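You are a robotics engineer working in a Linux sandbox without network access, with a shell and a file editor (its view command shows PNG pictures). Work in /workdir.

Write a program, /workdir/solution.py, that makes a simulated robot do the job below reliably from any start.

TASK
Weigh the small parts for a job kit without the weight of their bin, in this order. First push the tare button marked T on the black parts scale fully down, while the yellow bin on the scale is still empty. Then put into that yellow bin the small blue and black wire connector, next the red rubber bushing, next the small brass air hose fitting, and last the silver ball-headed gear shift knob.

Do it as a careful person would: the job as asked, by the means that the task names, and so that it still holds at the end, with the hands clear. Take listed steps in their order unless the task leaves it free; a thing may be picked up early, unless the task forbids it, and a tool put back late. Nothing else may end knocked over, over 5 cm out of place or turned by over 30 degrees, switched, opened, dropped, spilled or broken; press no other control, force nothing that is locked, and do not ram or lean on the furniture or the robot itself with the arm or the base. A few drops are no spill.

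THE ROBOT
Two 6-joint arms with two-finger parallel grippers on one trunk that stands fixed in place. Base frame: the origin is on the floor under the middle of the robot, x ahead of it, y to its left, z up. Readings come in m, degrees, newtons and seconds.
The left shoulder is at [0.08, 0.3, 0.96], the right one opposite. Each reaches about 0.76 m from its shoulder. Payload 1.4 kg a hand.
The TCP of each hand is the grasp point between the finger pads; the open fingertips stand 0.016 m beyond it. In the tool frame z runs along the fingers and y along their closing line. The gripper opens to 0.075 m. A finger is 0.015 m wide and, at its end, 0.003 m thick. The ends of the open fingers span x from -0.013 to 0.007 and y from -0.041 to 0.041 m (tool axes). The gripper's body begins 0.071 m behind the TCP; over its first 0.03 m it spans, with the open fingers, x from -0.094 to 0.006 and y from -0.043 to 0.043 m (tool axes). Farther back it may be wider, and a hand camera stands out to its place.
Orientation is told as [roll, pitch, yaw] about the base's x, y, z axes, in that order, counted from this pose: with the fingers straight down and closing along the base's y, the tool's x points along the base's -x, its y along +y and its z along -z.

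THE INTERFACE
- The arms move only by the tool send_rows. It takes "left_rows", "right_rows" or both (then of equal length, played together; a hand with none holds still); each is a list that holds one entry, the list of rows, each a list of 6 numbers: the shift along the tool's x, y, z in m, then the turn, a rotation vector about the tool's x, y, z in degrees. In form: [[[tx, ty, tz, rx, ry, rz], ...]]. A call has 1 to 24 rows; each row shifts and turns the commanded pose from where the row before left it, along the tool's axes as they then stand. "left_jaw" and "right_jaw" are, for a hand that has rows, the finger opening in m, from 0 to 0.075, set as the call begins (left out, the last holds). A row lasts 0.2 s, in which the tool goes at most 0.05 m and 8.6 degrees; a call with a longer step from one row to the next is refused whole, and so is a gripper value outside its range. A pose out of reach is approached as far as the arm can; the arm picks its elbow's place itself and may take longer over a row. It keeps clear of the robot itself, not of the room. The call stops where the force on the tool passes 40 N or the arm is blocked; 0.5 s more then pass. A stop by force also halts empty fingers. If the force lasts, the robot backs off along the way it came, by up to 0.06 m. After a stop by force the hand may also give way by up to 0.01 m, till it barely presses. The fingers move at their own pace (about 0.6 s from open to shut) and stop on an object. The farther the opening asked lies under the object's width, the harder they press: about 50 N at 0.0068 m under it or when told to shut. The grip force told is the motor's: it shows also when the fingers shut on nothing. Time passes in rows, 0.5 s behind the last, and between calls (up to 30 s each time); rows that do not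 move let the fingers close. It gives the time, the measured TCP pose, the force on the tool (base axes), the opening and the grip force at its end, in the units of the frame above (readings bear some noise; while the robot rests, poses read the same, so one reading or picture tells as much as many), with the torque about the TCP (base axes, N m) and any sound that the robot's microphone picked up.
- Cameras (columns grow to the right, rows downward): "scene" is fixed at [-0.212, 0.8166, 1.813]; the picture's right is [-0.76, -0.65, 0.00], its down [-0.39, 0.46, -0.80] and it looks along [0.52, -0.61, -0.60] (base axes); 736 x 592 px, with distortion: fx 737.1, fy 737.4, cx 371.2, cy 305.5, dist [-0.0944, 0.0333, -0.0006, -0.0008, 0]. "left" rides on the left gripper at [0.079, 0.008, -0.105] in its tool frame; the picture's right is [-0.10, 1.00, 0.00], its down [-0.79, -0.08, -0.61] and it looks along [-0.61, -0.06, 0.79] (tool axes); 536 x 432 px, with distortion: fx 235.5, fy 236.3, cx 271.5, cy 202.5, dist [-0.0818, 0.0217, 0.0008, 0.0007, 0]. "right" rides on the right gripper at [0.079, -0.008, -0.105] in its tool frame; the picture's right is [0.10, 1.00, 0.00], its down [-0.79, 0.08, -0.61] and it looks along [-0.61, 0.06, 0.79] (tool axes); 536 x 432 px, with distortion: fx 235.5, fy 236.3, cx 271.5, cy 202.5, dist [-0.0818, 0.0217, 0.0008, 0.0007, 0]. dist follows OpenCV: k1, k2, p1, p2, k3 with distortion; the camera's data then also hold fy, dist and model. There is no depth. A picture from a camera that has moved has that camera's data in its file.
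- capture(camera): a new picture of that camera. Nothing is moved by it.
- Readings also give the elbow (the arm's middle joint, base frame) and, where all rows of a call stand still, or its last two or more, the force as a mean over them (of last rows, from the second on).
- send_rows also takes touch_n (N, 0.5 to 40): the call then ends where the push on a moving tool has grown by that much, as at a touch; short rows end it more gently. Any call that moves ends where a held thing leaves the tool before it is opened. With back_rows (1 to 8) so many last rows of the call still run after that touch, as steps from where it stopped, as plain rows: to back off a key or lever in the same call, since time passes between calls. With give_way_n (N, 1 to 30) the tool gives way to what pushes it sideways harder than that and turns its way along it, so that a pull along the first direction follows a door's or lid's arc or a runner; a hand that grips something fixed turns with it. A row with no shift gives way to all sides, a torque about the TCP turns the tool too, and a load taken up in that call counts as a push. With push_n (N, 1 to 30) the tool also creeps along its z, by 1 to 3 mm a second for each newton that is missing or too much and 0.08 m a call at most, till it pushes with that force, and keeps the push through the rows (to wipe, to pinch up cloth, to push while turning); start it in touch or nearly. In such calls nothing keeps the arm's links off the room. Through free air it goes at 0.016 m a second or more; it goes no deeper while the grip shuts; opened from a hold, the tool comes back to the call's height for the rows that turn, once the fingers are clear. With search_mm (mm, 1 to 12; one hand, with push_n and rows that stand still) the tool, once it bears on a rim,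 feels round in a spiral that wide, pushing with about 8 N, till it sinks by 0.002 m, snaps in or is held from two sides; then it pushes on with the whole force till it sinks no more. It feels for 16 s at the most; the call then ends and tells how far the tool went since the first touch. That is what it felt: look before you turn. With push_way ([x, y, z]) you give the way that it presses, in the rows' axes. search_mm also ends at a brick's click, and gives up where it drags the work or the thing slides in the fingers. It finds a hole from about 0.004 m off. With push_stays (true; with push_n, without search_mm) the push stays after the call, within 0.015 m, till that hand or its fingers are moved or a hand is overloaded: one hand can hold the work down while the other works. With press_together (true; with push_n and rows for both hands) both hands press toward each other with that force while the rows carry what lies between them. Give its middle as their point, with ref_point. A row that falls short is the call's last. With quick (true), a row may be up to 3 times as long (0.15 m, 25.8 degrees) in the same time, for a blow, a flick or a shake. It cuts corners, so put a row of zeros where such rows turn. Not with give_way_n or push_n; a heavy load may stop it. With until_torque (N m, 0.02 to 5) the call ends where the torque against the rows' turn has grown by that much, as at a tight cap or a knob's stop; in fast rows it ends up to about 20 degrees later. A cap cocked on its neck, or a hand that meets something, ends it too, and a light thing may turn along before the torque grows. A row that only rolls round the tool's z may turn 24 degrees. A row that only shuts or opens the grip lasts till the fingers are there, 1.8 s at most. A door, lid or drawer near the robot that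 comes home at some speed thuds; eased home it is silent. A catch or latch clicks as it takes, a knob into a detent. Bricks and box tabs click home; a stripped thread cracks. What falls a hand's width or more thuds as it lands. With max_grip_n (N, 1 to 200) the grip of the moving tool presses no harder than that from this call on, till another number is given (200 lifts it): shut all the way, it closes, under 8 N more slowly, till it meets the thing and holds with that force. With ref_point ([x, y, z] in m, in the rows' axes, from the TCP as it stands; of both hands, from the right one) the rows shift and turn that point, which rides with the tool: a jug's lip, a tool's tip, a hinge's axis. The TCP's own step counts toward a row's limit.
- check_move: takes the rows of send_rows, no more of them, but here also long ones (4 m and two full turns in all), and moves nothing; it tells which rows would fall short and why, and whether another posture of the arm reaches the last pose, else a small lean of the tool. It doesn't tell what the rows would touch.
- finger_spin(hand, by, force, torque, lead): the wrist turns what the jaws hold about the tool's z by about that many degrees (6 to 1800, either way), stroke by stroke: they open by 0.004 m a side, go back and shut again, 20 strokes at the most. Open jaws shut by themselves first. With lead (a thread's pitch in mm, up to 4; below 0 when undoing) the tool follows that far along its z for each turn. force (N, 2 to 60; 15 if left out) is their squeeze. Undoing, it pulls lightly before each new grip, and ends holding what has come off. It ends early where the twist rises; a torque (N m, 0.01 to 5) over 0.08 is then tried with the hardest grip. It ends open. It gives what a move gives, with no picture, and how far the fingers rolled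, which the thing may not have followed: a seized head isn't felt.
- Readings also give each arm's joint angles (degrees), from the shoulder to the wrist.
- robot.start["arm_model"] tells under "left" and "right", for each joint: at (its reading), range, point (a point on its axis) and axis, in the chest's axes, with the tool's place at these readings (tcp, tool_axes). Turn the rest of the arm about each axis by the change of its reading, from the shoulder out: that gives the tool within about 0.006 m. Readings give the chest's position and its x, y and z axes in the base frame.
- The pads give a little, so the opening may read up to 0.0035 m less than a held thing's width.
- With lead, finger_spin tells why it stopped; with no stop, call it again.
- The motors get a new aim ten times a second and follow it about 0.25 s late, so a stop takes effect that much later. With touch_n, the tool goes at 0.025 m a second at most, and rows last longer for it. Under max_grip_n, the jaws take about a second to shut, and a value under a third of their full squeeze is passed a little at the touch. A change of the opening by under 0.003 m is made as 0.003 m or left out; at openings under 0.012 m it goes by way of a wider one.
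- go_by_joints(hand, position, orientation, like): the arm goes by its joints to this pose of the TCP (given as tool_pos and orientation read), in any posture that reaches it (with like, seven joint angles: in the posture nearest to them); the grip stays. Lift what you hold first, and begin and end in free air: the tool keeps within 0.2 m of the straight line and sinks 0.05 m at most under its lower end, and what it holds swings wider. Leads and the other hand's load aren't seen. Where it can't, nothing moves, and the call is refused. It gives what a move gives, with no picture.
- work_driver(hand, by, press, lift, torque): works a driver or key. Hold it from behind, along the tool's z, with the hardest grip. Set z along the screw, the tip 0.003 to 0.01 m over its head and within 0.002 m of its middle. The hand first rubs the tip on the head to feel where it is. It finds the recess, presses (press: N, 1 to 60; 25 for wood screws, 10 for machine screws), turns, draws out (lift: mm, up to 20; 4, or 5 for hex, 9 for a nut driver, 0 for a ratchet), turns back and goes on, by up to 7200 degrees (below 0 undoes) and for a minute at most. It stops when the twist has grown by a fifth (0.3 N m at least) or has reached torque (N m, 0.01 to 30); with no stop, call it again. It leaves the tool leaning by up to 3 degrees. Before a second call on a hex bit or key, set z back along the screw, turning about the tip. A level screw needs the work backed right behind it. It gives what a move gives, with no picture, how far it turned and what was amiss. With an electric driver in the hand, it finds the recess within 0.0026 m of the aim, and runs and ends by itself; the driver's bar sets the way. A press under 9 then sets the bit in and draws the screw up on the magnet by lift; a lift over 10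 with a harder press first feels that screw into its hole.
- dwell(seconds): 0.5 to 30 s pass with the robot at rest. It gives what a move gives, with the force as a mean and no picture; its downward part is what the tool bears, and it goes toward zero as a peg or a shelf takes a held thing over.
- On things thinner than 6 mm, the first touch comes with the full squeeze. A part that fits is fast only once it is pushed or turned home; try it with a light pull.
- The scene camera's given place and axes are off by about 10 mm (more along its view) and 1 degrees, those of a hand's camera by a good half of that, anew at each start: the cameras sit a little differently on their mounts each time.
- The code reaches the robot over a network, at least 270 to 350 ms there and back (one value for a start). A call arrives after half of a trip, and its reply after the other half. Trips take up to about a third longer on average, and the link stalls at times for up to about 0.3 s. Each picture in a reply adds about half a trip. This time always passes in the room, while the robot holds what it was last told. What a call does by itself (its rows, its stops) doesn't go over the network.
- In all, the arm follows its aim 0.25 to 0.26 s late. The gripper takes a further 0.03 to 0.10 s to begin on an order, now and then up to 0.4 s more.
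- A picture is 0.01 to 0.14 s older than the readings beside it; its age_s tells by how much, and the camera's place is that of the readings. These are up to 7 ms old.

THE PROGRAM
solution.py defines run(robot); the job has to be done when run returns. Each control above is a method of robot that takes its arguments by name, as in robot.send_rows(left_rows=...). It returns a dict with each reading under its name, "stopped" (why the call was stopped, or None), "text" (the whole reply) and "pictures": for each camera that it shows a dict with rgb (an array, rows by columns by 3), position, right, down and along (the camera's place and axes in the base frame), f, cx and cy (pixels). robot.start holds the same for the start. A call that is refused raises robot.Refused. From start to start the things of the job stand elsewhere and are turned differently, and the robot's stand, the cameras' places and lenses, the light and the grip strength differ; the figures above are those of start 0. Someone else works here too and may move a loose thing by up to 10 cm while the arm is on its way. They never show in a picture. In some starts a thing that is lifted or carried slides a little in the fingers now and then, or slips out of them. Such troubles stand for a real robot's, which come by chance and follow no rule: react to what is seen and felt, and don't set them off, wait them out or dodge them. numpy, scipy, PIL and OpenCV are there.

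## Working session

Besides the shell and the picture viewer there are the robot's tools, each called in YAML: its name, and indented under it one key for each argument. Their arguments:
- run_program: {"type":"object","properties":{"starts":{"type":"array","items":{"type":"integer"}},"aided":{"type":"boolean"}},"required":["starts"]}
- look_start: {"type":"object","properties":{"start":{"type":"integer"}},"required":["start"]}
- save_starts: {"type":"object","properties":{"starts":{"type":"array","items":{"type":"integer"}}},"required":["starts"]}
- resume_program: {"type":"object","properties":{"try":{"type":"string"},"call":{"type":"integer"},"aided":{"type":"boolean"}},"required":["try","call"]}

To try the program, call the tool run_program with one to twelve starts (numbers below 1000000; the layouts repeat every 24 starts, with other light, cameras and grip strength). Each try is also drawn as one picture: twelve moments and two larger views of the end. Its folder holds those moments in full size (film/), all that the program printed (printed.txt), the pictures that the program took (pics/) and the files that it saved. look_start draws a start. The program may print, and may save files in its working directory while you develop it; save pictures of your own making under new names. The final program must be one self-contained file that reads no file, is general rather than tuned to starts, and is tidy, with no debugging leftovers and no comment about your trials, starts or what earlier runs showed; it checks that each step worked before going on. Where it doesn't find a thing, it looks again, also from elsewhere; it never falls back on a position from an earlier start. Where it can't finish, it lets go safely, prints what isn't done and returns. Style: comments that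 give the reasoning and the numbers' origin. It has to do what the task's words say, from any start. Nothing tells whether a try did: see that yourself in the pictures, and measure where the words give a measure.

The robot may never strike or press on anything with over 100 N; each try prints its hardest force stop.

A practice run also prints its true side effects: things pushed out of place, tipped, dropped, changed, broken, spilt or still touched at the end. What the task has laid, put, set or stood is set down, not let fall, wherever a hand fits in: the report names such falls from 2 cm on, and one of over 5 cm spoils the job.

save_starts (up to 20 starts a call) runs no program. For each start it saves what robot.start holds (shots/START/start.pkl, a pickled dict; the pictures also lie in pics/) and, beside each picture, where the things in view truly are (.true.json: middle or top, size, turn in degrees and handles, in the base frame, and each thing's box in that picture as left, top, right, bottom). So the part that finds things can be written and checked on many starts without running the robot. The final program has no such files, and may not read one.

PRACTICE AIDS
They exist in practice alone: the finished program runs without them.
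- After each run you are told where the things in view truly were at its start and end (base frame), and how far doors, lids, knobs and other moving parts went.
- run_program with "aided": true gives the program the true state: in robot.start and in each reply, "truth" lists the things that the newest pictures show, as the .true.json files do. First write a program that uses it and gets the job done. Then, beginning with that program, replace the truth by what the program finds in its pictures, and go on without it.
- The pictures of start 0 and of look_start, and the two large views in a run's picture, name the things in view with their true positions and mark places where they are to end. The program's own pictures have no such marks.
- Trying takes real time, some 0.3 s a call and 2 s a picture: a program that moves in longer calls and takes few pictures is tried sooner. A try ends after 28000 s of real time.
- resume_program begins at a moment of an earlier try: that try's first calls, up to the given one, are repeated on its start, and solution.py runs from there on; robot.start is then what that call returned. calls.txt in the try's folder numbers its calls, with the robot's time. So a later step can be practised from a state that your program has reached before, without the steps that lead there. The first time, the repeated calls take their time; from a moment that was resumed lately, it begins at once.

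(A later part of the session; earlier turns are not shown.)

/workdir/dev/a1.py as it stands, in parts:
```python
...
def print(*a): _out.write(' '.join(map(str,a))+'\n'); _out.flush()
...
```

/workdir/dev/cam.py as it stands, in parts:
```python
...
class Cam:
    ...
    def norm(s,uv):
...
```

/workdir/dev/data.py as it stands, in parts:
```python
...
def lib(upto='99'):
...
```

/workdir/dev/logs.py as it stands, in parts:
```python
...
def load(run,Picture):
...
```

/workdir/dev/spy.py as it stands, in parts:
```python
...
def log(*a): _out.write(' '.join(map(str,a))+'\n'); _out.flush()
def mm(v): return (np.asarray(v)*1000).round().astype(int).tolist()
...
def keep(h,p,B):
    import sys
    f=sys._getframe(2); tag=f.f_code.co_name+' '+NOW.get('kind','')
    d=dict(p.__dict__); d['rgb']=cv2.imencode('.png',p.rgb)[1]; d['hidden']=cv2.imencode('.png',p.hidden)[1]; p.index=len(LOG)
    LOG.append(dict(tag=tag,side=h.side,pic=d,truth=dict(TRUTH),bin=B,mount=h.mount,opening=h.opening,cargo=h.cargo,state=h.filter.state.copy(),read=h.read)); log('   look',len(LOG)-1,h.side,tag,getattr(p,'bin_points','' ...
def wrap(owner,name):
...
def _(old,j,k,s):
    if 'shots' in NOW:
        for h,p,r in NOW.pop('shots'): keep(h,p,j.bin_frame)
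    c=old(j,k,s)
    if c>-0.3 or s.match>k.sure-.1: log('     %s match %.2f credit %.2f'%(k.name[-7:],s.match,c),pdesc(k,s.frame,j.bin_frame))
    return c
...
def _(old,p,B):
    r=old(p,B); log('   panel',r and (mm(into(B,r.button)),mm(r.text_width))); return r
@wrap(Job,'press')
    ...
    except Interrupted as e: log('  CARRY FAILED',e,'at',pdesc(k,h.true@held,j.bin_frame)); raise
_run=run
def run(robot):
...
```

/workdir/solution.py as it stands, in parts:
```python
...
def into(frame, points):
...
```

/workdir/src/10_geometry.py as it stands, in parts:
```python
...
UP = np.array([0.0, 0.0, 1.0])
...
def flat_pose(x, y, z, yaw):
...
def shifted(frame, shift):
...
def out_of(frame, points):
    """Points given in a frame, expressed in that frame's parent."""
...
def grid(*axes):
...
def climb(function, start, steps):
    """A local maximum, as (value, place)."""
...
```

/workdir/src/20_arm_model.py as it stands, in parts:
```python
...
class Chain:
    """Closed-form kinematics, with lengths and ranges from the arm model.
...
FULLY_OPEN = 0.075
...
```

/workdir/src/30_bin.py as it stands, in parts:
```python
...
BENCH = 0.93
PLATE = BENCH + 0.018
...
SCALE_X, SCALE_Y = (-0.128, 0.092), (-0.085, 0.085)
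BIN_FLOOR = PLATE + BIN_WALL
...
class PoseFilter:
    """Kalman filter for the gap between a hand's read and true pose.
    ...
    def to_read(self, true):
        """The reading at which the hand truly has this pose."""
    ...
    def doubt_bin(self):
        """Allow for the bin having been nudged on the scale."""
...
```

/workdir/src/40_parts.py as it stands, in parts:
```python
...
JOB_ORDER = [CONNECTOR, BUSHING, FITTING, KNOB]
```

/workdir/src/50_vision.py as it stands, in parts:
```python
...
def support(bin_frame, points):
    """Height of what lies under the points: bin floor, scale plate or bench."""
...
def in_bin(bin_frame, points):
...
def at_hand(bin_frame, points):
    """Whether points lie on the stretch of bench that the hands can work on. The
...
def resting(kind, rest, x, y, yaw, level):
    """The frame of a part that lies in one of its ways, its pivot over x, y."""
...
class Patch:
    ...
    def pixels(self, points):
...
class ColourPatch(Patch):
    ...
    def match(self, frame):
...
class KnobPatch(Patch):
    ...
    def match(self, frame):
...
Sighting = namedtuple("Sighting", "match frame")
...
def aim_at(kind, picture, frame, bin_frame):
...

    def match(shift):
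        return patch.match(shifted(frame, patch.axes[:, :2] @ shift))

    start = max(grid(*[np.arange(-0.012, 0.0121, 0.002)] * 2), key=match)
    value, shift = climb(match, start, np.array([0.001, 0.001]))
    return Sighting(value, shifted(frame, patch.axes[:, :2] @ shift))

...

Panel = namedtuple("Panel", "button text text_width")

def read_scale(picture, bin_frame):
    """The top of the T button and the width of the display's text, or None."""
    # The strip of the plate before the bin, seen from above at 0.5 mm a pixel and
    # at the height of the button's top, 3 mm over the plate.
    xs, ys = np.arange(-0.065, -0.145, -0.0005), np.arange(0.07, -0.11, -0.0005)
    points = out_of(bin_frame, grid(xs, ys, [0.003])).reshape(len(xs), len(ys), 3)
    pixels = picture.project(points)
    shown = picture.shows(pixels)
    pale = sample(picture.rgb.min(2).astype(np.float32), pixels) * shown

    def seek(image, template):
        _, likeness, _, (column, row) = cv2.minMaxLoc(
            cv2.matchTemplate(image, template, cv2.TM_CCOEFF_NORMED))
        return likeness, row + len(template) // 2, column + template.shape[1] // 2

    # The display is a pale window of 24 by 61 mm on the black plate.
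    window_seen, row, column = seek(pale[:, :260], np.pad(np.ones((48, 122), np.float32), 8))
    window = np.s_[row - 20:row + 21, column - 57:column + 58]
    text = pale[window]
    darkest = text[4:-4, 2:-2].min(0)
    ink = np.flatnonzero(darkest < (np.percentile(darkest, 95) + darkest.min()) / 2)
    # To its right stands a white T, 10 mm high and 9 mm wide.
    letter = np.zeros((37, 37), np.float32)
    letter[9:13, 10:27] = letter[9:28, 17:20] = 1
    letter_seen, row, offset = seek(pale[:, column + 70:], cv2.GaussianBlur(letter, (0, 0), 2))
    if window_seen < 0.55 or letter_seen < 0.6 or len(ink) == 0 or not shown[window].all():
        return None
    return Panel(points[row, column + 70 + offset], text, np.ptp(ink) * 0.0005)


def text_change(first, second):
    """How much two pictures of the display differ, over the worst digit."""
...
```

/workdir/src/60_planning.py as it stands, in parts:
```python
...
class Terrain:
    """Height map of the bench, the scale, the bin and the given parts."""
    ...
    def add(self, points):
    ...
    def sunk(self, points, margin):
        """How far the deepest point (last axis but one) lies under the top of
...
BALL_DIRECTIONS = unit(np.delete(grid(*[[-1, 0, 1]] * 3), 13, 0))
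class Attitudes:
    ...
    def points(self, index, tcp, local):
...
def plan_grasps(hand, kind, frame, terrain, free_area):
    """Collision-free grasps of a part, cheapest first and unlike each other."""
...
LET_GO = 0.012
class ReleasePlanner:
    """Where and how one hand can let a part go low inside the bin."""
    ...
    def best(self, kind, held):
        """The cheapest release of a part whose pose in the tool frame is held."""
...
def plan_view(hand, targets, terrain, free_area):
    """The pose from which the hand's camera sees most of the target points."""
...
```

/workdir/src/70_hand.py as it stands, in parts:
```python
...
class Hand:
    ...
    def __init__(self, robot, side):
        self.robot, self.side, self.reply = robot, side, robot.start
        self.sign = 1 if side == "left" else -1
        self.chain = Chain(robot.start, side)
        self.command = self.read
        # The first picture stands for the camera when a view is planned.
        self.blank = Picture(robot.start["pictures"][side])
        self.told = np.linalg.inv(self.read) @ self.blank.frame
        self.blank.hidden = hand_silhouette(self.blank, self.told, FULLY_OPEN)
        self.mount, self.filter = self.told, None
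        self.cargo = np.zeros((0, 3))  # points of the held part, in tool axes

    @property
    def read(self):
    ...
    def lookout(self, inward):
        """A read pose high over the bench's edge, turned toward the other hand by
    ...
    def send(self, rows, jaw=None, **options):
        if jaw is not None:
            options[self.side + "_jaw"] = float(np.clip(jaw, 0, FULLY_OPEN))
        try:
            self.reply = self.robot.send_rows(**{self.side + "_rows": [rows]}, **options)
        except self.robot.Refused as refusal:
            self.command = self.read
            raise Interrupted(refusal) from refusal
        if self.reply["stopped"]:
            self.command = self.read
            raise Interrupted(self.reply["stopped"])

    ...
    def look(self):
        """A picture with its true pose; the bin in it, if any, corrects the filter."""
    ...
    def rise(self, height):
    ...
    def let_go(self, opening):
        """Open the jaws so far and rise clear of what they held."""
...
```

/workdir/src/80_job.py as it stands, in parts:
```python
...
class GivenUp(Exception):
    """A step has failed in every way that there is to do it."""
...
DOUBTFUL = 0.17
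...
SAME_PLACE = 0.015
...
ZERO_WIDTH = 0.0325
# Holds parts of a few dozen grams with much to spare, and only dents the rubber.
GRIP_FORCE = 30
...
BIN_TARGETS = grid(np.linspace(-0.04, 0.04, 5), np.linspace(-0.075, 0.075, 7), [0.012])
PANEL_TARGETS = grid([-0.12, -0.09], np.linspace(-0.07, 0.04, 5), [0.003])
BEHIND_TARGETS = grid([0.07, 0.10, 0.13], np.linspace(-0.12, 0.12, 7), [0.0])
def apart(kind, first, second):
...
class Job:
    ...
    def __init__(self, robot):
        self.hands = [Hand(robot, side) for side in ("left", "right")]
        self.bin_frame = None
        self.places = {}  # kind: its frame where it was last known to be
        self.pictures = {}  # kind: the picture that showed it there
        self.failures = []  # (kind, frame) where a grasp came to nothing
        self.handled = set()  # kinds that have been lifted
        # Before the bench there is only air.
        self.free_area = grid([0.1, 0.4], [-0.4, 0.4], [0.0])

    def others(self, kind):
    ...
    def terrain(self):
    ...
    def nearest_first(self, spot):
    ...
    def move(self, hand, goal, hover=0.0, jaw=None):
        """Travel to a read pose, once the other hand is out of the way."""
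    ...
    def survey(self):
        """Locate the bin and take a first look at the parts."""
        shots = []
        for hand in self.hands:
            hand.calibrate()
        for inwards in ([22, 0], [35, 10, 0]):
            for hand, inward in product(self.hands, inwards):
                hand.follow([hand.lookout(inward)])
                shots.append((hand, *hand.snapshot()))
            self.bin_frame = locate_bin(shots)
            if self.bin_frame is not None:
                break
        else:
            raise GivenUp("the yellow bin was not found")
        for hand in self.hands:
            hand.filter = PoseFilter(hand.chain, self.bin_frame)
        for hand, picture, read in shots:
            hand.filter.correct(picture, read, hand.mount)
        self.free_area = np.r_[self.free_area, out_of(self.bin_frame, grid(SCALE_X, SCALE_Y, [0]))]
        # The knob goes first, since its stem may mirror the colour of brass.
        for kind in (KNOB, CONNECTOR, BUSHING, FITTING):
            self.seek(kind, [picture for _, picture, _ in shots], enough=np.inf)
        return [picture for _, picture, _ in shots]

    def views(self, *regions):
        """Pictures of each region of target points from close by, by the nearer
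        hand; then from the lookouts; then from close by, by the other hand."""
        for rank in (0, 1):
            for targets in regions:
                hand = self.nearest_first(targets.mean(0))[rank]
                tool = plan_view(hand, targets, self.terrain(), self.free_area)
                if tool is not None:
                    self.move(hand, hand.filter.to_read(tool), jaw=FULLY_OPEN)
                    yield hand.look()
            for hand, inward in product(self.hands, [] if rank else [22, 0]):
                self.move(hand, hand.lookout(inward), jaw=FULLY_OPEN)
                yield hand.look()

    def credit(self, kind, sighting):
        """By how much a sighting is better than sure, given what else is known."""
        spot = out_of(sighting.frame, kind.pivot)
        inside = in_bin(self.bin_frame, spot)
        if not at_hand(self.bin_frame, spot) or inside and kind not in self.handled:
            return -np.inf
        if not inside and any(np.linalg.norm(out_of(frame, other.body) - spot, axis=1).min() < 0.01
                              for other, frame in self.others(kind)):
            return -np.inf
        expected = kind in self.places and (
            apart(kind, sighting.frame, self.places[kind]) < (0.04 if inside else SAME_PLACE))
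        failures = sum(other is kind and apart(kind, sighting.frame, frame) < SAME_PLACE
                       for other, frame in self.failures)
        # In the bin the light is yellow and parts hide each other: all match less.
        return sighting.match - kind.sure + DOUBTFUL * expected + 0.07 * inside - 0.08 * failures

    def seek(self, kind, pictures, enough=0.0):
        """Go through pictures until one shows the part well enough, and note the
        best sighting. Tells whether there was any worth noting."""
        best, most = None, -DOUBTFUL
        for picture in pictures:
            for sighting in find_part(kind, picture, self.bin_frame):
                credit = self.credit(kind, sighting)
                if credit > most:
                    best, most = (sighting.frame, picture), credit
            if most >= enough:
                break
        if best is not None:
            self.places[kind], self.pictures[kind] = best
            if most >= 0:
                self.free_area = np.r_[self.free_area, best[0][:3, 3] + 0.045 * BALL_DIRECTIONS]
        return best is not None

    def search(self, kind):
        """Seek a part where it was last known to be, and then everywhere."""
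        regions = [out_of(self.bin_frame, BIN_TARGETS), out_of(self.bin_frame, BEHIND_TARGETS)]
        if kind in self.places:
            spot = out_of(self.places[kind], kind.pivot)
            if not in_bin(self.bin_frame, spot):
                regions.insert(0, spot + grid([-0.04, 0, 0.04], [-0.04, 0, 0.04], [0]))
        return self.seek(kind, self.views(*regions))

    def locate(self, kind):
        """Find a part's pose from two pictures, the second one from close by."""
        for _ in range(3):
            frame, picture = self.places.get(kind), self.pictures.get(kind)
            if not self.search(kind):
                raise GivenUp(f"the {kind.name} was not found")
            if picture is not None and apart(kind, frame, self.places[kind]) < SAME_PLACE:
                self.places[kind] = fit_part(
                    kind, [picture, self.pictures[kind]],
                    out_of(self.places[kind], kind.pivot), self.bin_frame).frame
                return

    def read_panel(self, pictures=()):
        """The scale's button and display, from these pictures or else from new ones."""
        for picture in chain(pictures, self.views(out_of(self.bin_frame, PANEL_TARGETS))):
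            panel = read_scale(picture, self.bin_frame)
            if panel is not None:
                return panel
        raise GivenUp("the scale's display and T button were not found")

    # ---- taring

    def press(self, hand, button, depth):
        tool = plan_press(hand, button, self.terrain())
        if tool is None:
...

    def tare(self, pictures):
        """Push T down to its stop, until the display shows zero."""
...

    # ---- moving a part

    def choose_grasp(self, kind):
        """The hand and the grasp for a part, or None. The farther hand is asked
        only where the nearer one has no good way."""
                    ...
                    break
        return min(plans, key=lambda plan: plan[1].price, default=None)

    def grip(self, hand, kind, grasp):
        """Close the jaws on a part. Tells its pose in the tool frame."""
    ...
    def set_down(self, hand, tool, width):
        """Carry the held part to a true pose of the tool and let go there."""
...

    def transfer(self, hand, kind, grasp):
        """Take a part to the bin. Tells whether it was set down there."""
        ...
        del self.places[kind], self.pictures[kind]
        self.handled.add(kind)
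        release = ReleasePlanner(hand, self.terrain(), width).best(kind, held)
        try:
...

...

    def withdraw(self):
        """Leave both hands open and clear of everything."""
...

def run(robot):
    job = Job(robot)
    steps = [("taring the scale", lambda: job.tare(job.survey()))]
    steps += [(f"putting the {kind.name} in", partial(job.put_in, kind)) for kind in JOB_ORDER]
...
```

```bash
cd /workdir; python - <<'E'
p='/workdir/src/50_vision.py'; s=open(p).read()
s=s.replace('Panel = namedtuple("Panel", "button text text_width")','Panel = namedtuple("Panel", "button text text_width legible")')
s=s.replace('''    return Panel(points[row, column + 70 + offset], text, np.ptp(ink) * 0.0005)''','''    # On fewer pixels than this the digits run together.
    legible = ConvexHull(pixels[window].reshape(-1, 2)).volume > 550
    return Panel(points[row, column + 70 + offset], text, np.ptp(ink) * 0.0005, legible)''')
s=s.replace('''    def match(shift):
        return patch.match(shifted(frame, patch.axes[:, :2] @ shift))

    start = max(grid(*[np.arange(-0.012, 0.0121, 0.002)] * 2), key=match)
    value, shift = climb(match, start, np.array([0.001, 0.001]))
    return Sighting(value, shifted(frame, patch.axes[:, :2] @ shift))''','''    def merit(shift):
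        # The pose is already good to a few mm, so a shift has to earn its way.
        return patch.match(shifted(frame, patch.axes[:, :2] @ shift)) - shift @ shift / 0.02 ** 2

    start = max(grid(*[np.arange(-0.012, 0.0121, 0.002)] * 2), key=merit)
    frame = shifted(frame, patch.axes[:, :2] @ climb(merit, start, np.array([0.001, 0.001]))[1])
    return Sighting(patch.match(frame), frame)''')
open(p,'w').write(s)

p='/workdir/src/80_job.py'; s=open(p).read()
s=s.replace('''# Holds parts of a few''','''# Pictures of one reading differ by up to 0.2, of two readings by 0.75 or more.
NEW_READING = 0.45
# What is added to the match of a sighting in the bin, on the plate or on the
# bench, by what the scale tells. In the bin's yellow light all parts match less.
NOT_YET_MOVED = {BIN_FLOOR: -np.inf, PLATE: -0.1, BENCH: 0.0}
ON_THE_SCALE = {BIN_FLOOR: 0.12, PLATE: -0.1, BENCH: -0.3}
OFF_THE_SCALE = {BIN_FLOOR: -0.25, PLATE: -0.2, BENCH: 0.0}
ANYWHERE = {BIN_FLOOR: 0.0, PLATE: -0.1, BENCH: 0.0}
# Holds parts of a few''')
s=s.replace('''        self.handled = set()  # kinds that have been lifted
''','''        self.odds = NOT_YET_MOVED  # for the part whose turn it is
        self.panel = None  # the display without that part
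''')
old=s[s.index("    def credit(self"):s.index("    def seek(self")]
new='''    def credit(self, kind, sighting):
        """By how much a sighting is better than sure, given what else is known."""
        spot = out_of(sighting.frame, kind.pivot)
        level = float(support(self.bin_frame, spot))
        if not at_hand(self.bin_frame, spot):
            return -np.inf
        # A part that is let go in the bin may slide or roll some way.
        expected = kind in self.places and apart(kind, sighting.frame, self.places[kind]) < (
            0.04 if level == BIN_FLOOR else SAME_PLACE)
        taken = any(np.linalg.norm(out_of(frame, other.body) - spot, axis=1).min() < 0.01
                    for other, frame in self.others(kind))
        failures = sum(other is kind and apart(kind, sighting.frame, frame) < SAME_PLACE
                       for other, frame in self.failures)
        return (sighting.match - kind.sure + self.odds[level] + DOUBTFUL * expected
                - 0.2 * taken - 0.08 * failures)

'''
s=s.replace(old,new)
old=s[s.index("    def search(self"):s.index("    def locate(self")]
new='''    def search(self, kind, pictures=()):
        """Seek a part in these pictures, where it was last known to be, and everywhere."""
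        regions = [out_of(self.bin_frame, targets) for targets in (BIN_TARGETS, BEHIND_TARGETS)]
        if kind in self.places:
            spot = out_of(self.places[kind], kind.pivot)
            regions.insert(0, spot + grid([-0.04, 0, 0.04], [-0.04, 0, 0.04], [0]))
        return self.seek(kind, chain(pictures, self.views(*regions)))

'''
s=s.replace(old,new)
old=s[s.index("    def read_panel(self"):s.index("    # ---- taring")]
new='''    def read_panel(self, pictures=()):
        """The scale's button and display, from these pictures or else from new
        ones; None if they cannot be made out."""
        for picture in chain(pictures, self.views(out_of(self.bin_frame, PANEL_TARGETS))):
            panel = read_scale(picture, self.bin_frame)
            if panel is not None and panel.legible:
                return panel
        return None

'''
s=s.replace(old,new)
old=s[s.index("    def tare(self"):s.index("    # ---- moving a part")]
new='''    def tare(self):
        """Push T down to its stop, until the display shows zero."""
        self.panel = self.read_panel()
        # The arm yields 1 mm for each 0.45 N, so aiming 18 mm below the button
        # presses with some 8 N; its stroke is only 2 mm.
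        for rank, depth in [(0, 0.018), (0, 0.03), (1, 0.03), (0, 0.05)]:
            if self.panel is None:
                raise GivenUp("the scale's display and T button were not found")
            hand = self.nearest_first(self.panel.button)[rank]
            with suppress(Interrupted):
                self.press(hand, self.panel.button, depth)
            hand.rise(0.05 + depth)
            self.panel = self.read_panel([hand.look()])
            if self.panel is not None and self.panel.text_width < ZERO_WIDTH:
                return
        raise GivenUp("the display does not go to zero")

'''
s=s.replace(old,new)
s=s.replace('''        return [picture for _, picture, _ in shots]

    def views''','''
    def views''')
s=s.replace("        self.handled.add(kind)\n","")
s=s.replace('''    steps = [("taring the scale", lambda: job.tare(job.survey()))]''','''    steps = [("finding the bin", job.survey), ("taring the scale", job.tare)]''')
open(p,'w').write(s)
E
cat dev/t2.py
```

```text
from data import *; globals().update(lib('60'))
import json,time,types
np.set_printoptions(suppress=True,linewidth=170,precision=3)
NAMES=dict(zip([k.name for k in JOB_ORDER],['wire connector','sway bar bushing','air fitting','shift knob']))
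def tframe(k,t):
    F=flat_pose(*t['centre'][:2],BENCH,np.radians(t['yaw']))
    return shifted(F,-0.02*F[:3,0]) if k is KNOB else F
def desc(h,T):
    z=T[:3,2]; hd=np.degrees(np.arctan2(z[1],z[0])); tl=np.degrees(np.arccos(-z[2])); rl=np.degrees(turn_vector(hand_axes(hd,tl,0).T@T[:3,:3])[2])
    return 'h%4d t%3d r%4d room%3d'%(hd,tl,rl,h.filter.chain.room(T[:3,:3],T[:3,3]))
for s in map(int,sys.argv[1:]):
    st=pickle.load(open(f'../shots/{s}/start.pkl','rb')); T={}
    for c in('scene','left','right'): T.update({t['name']:t for t in json.load(open(f'../shots/{s}/pics/000_{c}.true.json'))['things']})
    B=flat_pose(*T['parts bin']['centre'][:2],PLATE,0); parts={k.name:(k,tframe(k,T[NAMES[k.name]])) for k in JOB_ORDER}
    free=np.r_[out_of(B,grid(SCALE_X,SCALE_Y,[0])),np.concatenate([f[:3,3]+0.045*BALL_DIRECTIONS for k,f in parts.values()]),grid([0.1,0.4],[-0.4,0.4],[0])]
    print(s,B[:2,3])
    for k in JOB_ORDER:
        t0=time.time(); side='right' if k in (CONNECTOR,BUSHING) else 'left'
        h=types.SimpleNamespace(filter=PoseFilter(Chain(st,side),B),lens=np.array([0.079,0.008*(1 if side=='left' else -1),-0.105]))
        F=parts[k.name][1]; G=plan_grasps(h,k,F,Terrain(B,parts.values()),free); del parts[k.name]; t1=time.time()
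        if not G: print('  ',k.name,'NO GRASP'); continue
        ter=Terrain(B,parts.values()); RP={}; o=[]
        for g in G:
            if g.width not in RP: RP[g.width]=ReleasePlanner(h,ter,g.width)
            r=RP[g.width].best(k,np.linalg.inv(g.tool)@F)
            if r: o.append((g.price+r.price,g,r))
        if not o: print('  ',k.name,'NO RELEASE'); continue
        _,g,r=min(o,key=lambda x:x[0]); P=r.tool@np.linalg.inv(g.tool)@F; parts[k.name]=(k,P)
        print('   %-6s g%.1f w%d %s | r%.1f fall %2d %s at %s  %.0f+%.0fs'%(k.name.split()[1][:6],g.price,g.width*1000,desc(h,g.tool),r.price,r.fall*1000,desc(h,r.tool),(into(B,out_of(P,k.middle))[:2]*1000).round(),t1-t0,time.time()-t1))
```

```bash
cd /workdir; python - <<'E'
p='/workdir/src/80_job.py'; s=open(p).read()
old=s[s.index("    def views(self"):s.index("    def credit(self")]
new='''    def view(self, hand, targets):
        """A picture of the target points from close by, if the hand can get there."""
        tool = plan_view(hand, targets, self.terrain(), self.free_area)
        if tool is None:
            return []
        self.move(hand, hand.filter.to_read(tool), jaw=FULLY_OPEN)
        return [hand.look()]

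    def views(self, *regions):
        """Pictures, each taken only when asked for: of each region by the nearer
        hand, then from the lookouts, then of each region by the other hand."""
        for targets in regions:
            yield from self.view(self.nearest_first(targets.mean(0))[0], targets)
        for hand, inward in product(self.hands, [22, 0]):
            self.move(hand, hand.lookout(inward), jaw=FULLY_OPEN)
            yield hand.look()
        for targets in regions:
            yield from self.view(self.nearest_first(targets.mean(0))[1], targets)

'''
s=s.replace(old,new)
old=s[s.index("    def transfer(self"):s.index("    def withdraw(self")]
new='''    def carry(self, hand, kind, held, width):
        """Take a gripped part to the bin and note where it should now lie. Tells
        whether it was set down there."""
        taken_at = hand.true
        del self.places[kind], self.pictures[kind]
        release = ReleasePlanner(hand, self.terrain(), width).best(kind, held)
        if release is not None:
            with suppress(Interrupted):
                self.set_down(hand, release.tool, width)
                self.places[kind] = shifted(release.tool @ held, -release.fall * UP)
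                return True
        if hand.holding:
            with suppress(Interrupted):
                self.set_down(hand, taken_at, width)
        x, y, _ = spot = out_of(hand.last_held_at @ held, kind.pivot)
        hand.let_go(hand.opening + LET_GO * hand.holding)
        self.places[kind] = resting(kind, kind.rests[0], x, y, 0, support(self.bin_frame, spot))
        return False

    def trace(self, hand, kind):
        """Find where a part has ended, with the scale as a witness. Gives the panel."""
        for each in self.hands:
            each.filter.doubt_bin()
        pictures = self.view(hand, out_of(self.bin_frame, np.r_[BIN_TARGETS, PANEL_TARGETS]))
        panel = self.read_panel(pictures)
        self.odds = ANYWHERE
        if panel is not None and self.panel is not None:
            changed = text_change(self.panel, panel) > NEW_READING
            self.odds = ON_THE_SCALE if changed else OFF_THE_SCALE
        # A part that weighs but does not show lies under the others.
        if not self.search(kind, pictures) and self.odds is not ON_THE_SCALE:
            raise GivenUp(f"the {kind.name} has been lost")
        return panel

    def lies_in_bin(self, kind):
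        return in_bin(self.bin_frame, out_of(self.places[kind], kind.pivot))

    def put_in(self, kind):
        """Set a part down in the bin, and see that it lies there. One that has
        fallen in is taken up again and set down, if the hand can get at it."""
        self.odds = NOT_YET_MOVED
        for _ in range(7):
            self.locate(kind)
            hand, grasp = self.choose_grasp(kind)
            if grasp is None and self.lies_in_bin(kind):
                break
            if grasp is None:
                self.failures += 2 * [(kind, self.places[kind])]
                continue
            try:
                held = self.grip(hand, kind, grasp)
            except Interrupted:
                hand.let_go(grasp.opening)
                continue
            was_set_down = self.carry(hand, kind, held, max(grasp.width, hand.opening))
            panel = self.trace(hand, kind)
            if was_set_down and self.lies_in_bin(kind):
                self.panel = panel
                return
        if not self.lies_in_bin(kind):
            raise GivenUp(f"the {kind.name} could not be gripped and carried")
        print(f"The {kind.name} slipped and fell into the bin; it was not set down again.")
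        self.panel = self.read_panel()

'''
s=s.replace(old,new)
s=s.replace('''        """The hand and the grasp for a part, or None. The''','''        """The hand and the grasp for a part, or two Nones. The''').replace("default=None)","default=(None, None))")
open(p,'w').write(s)
p='/workdir/src/70_hand.py'; s=open(p).read()
s=s.replace('''        if self.reply["stopped"]:''','''        if len(self.cargo):
            self.last_held_at = self.true
        if self.reply["stopped"]:''')
s=s.replace('''  # points of the held part, in tool axes
''','''  # points of the held part, in tool axes
        self.last_held_at = None
''')
open(p,'w').write(s)
E
cd dev; cat > t6.py <<'E'
# feasibility of grasps for parts that lie in awkward places
from data import *; globals().update(lib('60'))
import time,types
from collections import defaultdict
rng=np.random.default_rng(int(sys.argv[1])); st=pickle.load(open('../shots/0/start.pkl','rb')); S=defaultdict(list); zone=sys.argv[2]; N=int(sys.argv[3]); bad=[]
for n in range(N):
    k=JOB_ORDER[n%4]; B=flat_pose(rng.choice([.548,.598,.648]),rng.choice([-.11,-.06,-.01,.04]),PLATE,0); ter=Terrain(B,[]); sg=-1 if n%4<2 else 1
    while True:
        lo,hi=dict(side=([-.12,.09],[.06,.14]),plate=([-.125,-.08],[-.06,.08]),bin=([-.045,-.08],[.045,.08]),behind=([.06,-.1],[.15,.1]),open=([-.11,.14],[.08,.25]))[zone]
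        x,y=rng.uniform(lo,hi); y*=sg; p=out_of(B,[x,y,0]); r=rng.integers(len(k.rests)); F=resting(k,k.rests[r],*p[:2],rng.uniform(0,6.28),support(B,p)); pts=out_of(F,k.body)
        if ter.sunk(pts,0)<0.001 and (zone!='side' or ter.sunk(pts,0.004)>0.002): break
    free=np.r_[out_of(B,grid(SCALE_X,SCALE_Y,[0])),F[:3,3]+0.045*BALL_DIRECTIONS,out_of(B,[[0,-.24,0],[0,.3,0]]),grid([0.1,0.4],[-0.4,0.4],[0])]; T=Terrain(B,[(k,F)]); o=[]
    for side in (('right','left') if sg<0 else ('left','right')):
        h=types.SimpleNamespace(filter=PoseFilter(Chain(st,side),B),lens=np.array([0.079,0.008*(1 if side=='left' else -1),-0.105]))
        G=plan_grasps(h,k,F,T,free); o.append(G[0].price if G else np.inf)
        if G: break
    S[k.name].append(min(o))
    if min(o)==np.inf: bad.append((k.name,r,F,B))
for k,v in S.items(): v=np.array(v); print(zone,k,'feasible %d/%d'%(np.isfinite(v).sum(),len(v)),'price',np.percentile(v[np.isfinite(v)],[50,90]).round(1) if np.isfinite(v).any() else '', 'bad rests',[b[1].item() for b in bad if b[0]==k])
pickle.dump(bad,open('/tmp/bad_%s.pkl'%zone,'wb'))
E
export OMP_NUM_THREADS=1; (time python t6.py 1 side 60; python t6.py 1 plate 32) > /tmp/a 2>&1 & (python t6.py 1 bin 60; python t6.py 1 open 32;  python t6.py 1 behind 24) > /tmp/b 2>&1; wait; cat /tmp/a /tmp/b
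```

```text
side wire connector feasible 14/15 price [2.5 3.6] bad rests [3]
side rubber bushing feasible 14/15 price [2.1 3.4] bad rests [2]
side air fitting feasible 7/15 price [3.  5.9] bad rests [1, 0, 0, 1, 1, 1, 0, 1]
side shift knob feasible 14/15 price [2.4 3.2] bad rests [2]

real	0m19.329s
user	0m18.499s
sys	0m0.528s
plate wire connector feasible 8/8 price [1.6 2.1] bad rests []
plate rubber bushing feasible 8/8 price [0.8 1.6] bad rests []
plate air fitting feasible 7/8 price [0.8 2.2] bad rests [0]
plate shift knob feasible 8/8 price [0.7 1.2] bad rests []
bin wire connector feasible 6/15 price [3.3 5.6] bad rests [3, 0, 0, 3, 3, 1, 3, 1, 1]
bin rubber bushing feasible 6/15 price [3.4 3.7] bad rests [1, 2, 2, 1, 1, 0, 1, 2, 2]
bin air fitting feasible 6/15 price [3.8 4.9] bad rests [1, 0, 0, 1, 1, 1, 1, 0, 0]
bin shift knob feasible 7/15 price [3.  4.1] bad rests [0, 2, 1, 2, 0, 1, 0, 2]
open wire connector feasible 8/8 price [1.6 2.4] bad rests []
open rubber bushing feasible 8/8 price [1.  1.2] bad rests []
open air fitting feasible 8/8 price [1.  2.6] bad rests []
open shift knob feasible 8/8 price [0.6 1.1] bad rests []
behind wire connector feasible 0/6 price  bad rests [3, 1, 2, 3, 1, 1]
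behind rubber bushing feasible 0/6 price  bad rests [1, 0, 0, 1, 0, 2]
behind air fitting feasible 0/6 price  bad rests [1, 0, 1, 0, 1, 1]
behind shift knob feasible 0/6 price  bad rests [0, 1, 2, 1, 0, 0]
```

```bash
cd /workdir; python - <<'E'
p='/workdir/dev/spy.py'; s=open(p).read()
s=s.replace("f=sys._getframe(2); tag=f.f_code.co_name+' '+NOW.get('kind','')","f=sys._getframe(3); tag=f.f_code.co_name+' '+NOW.get('kind','')")
s=s.replace("(mm(into(B,r.button)),mm(r.text_width))","(mm(into(B,r.button)),mm(r.text_width),bool(r.legible))")
s=s.replace("_run=run","""@wrap(None,'text_change')
def _(old,a,b):
    r=old(a,b); log('   change %.2f'%r); return r
_run=run""")
s=s.replace("if c>-0.3 or s.match>k.sure-.1:","if c>-0.17:")
open(p,'w').write(s)
E
cat src/[0-9]*.py dev/spy.py > solution.py
```

```text
(no output)
```

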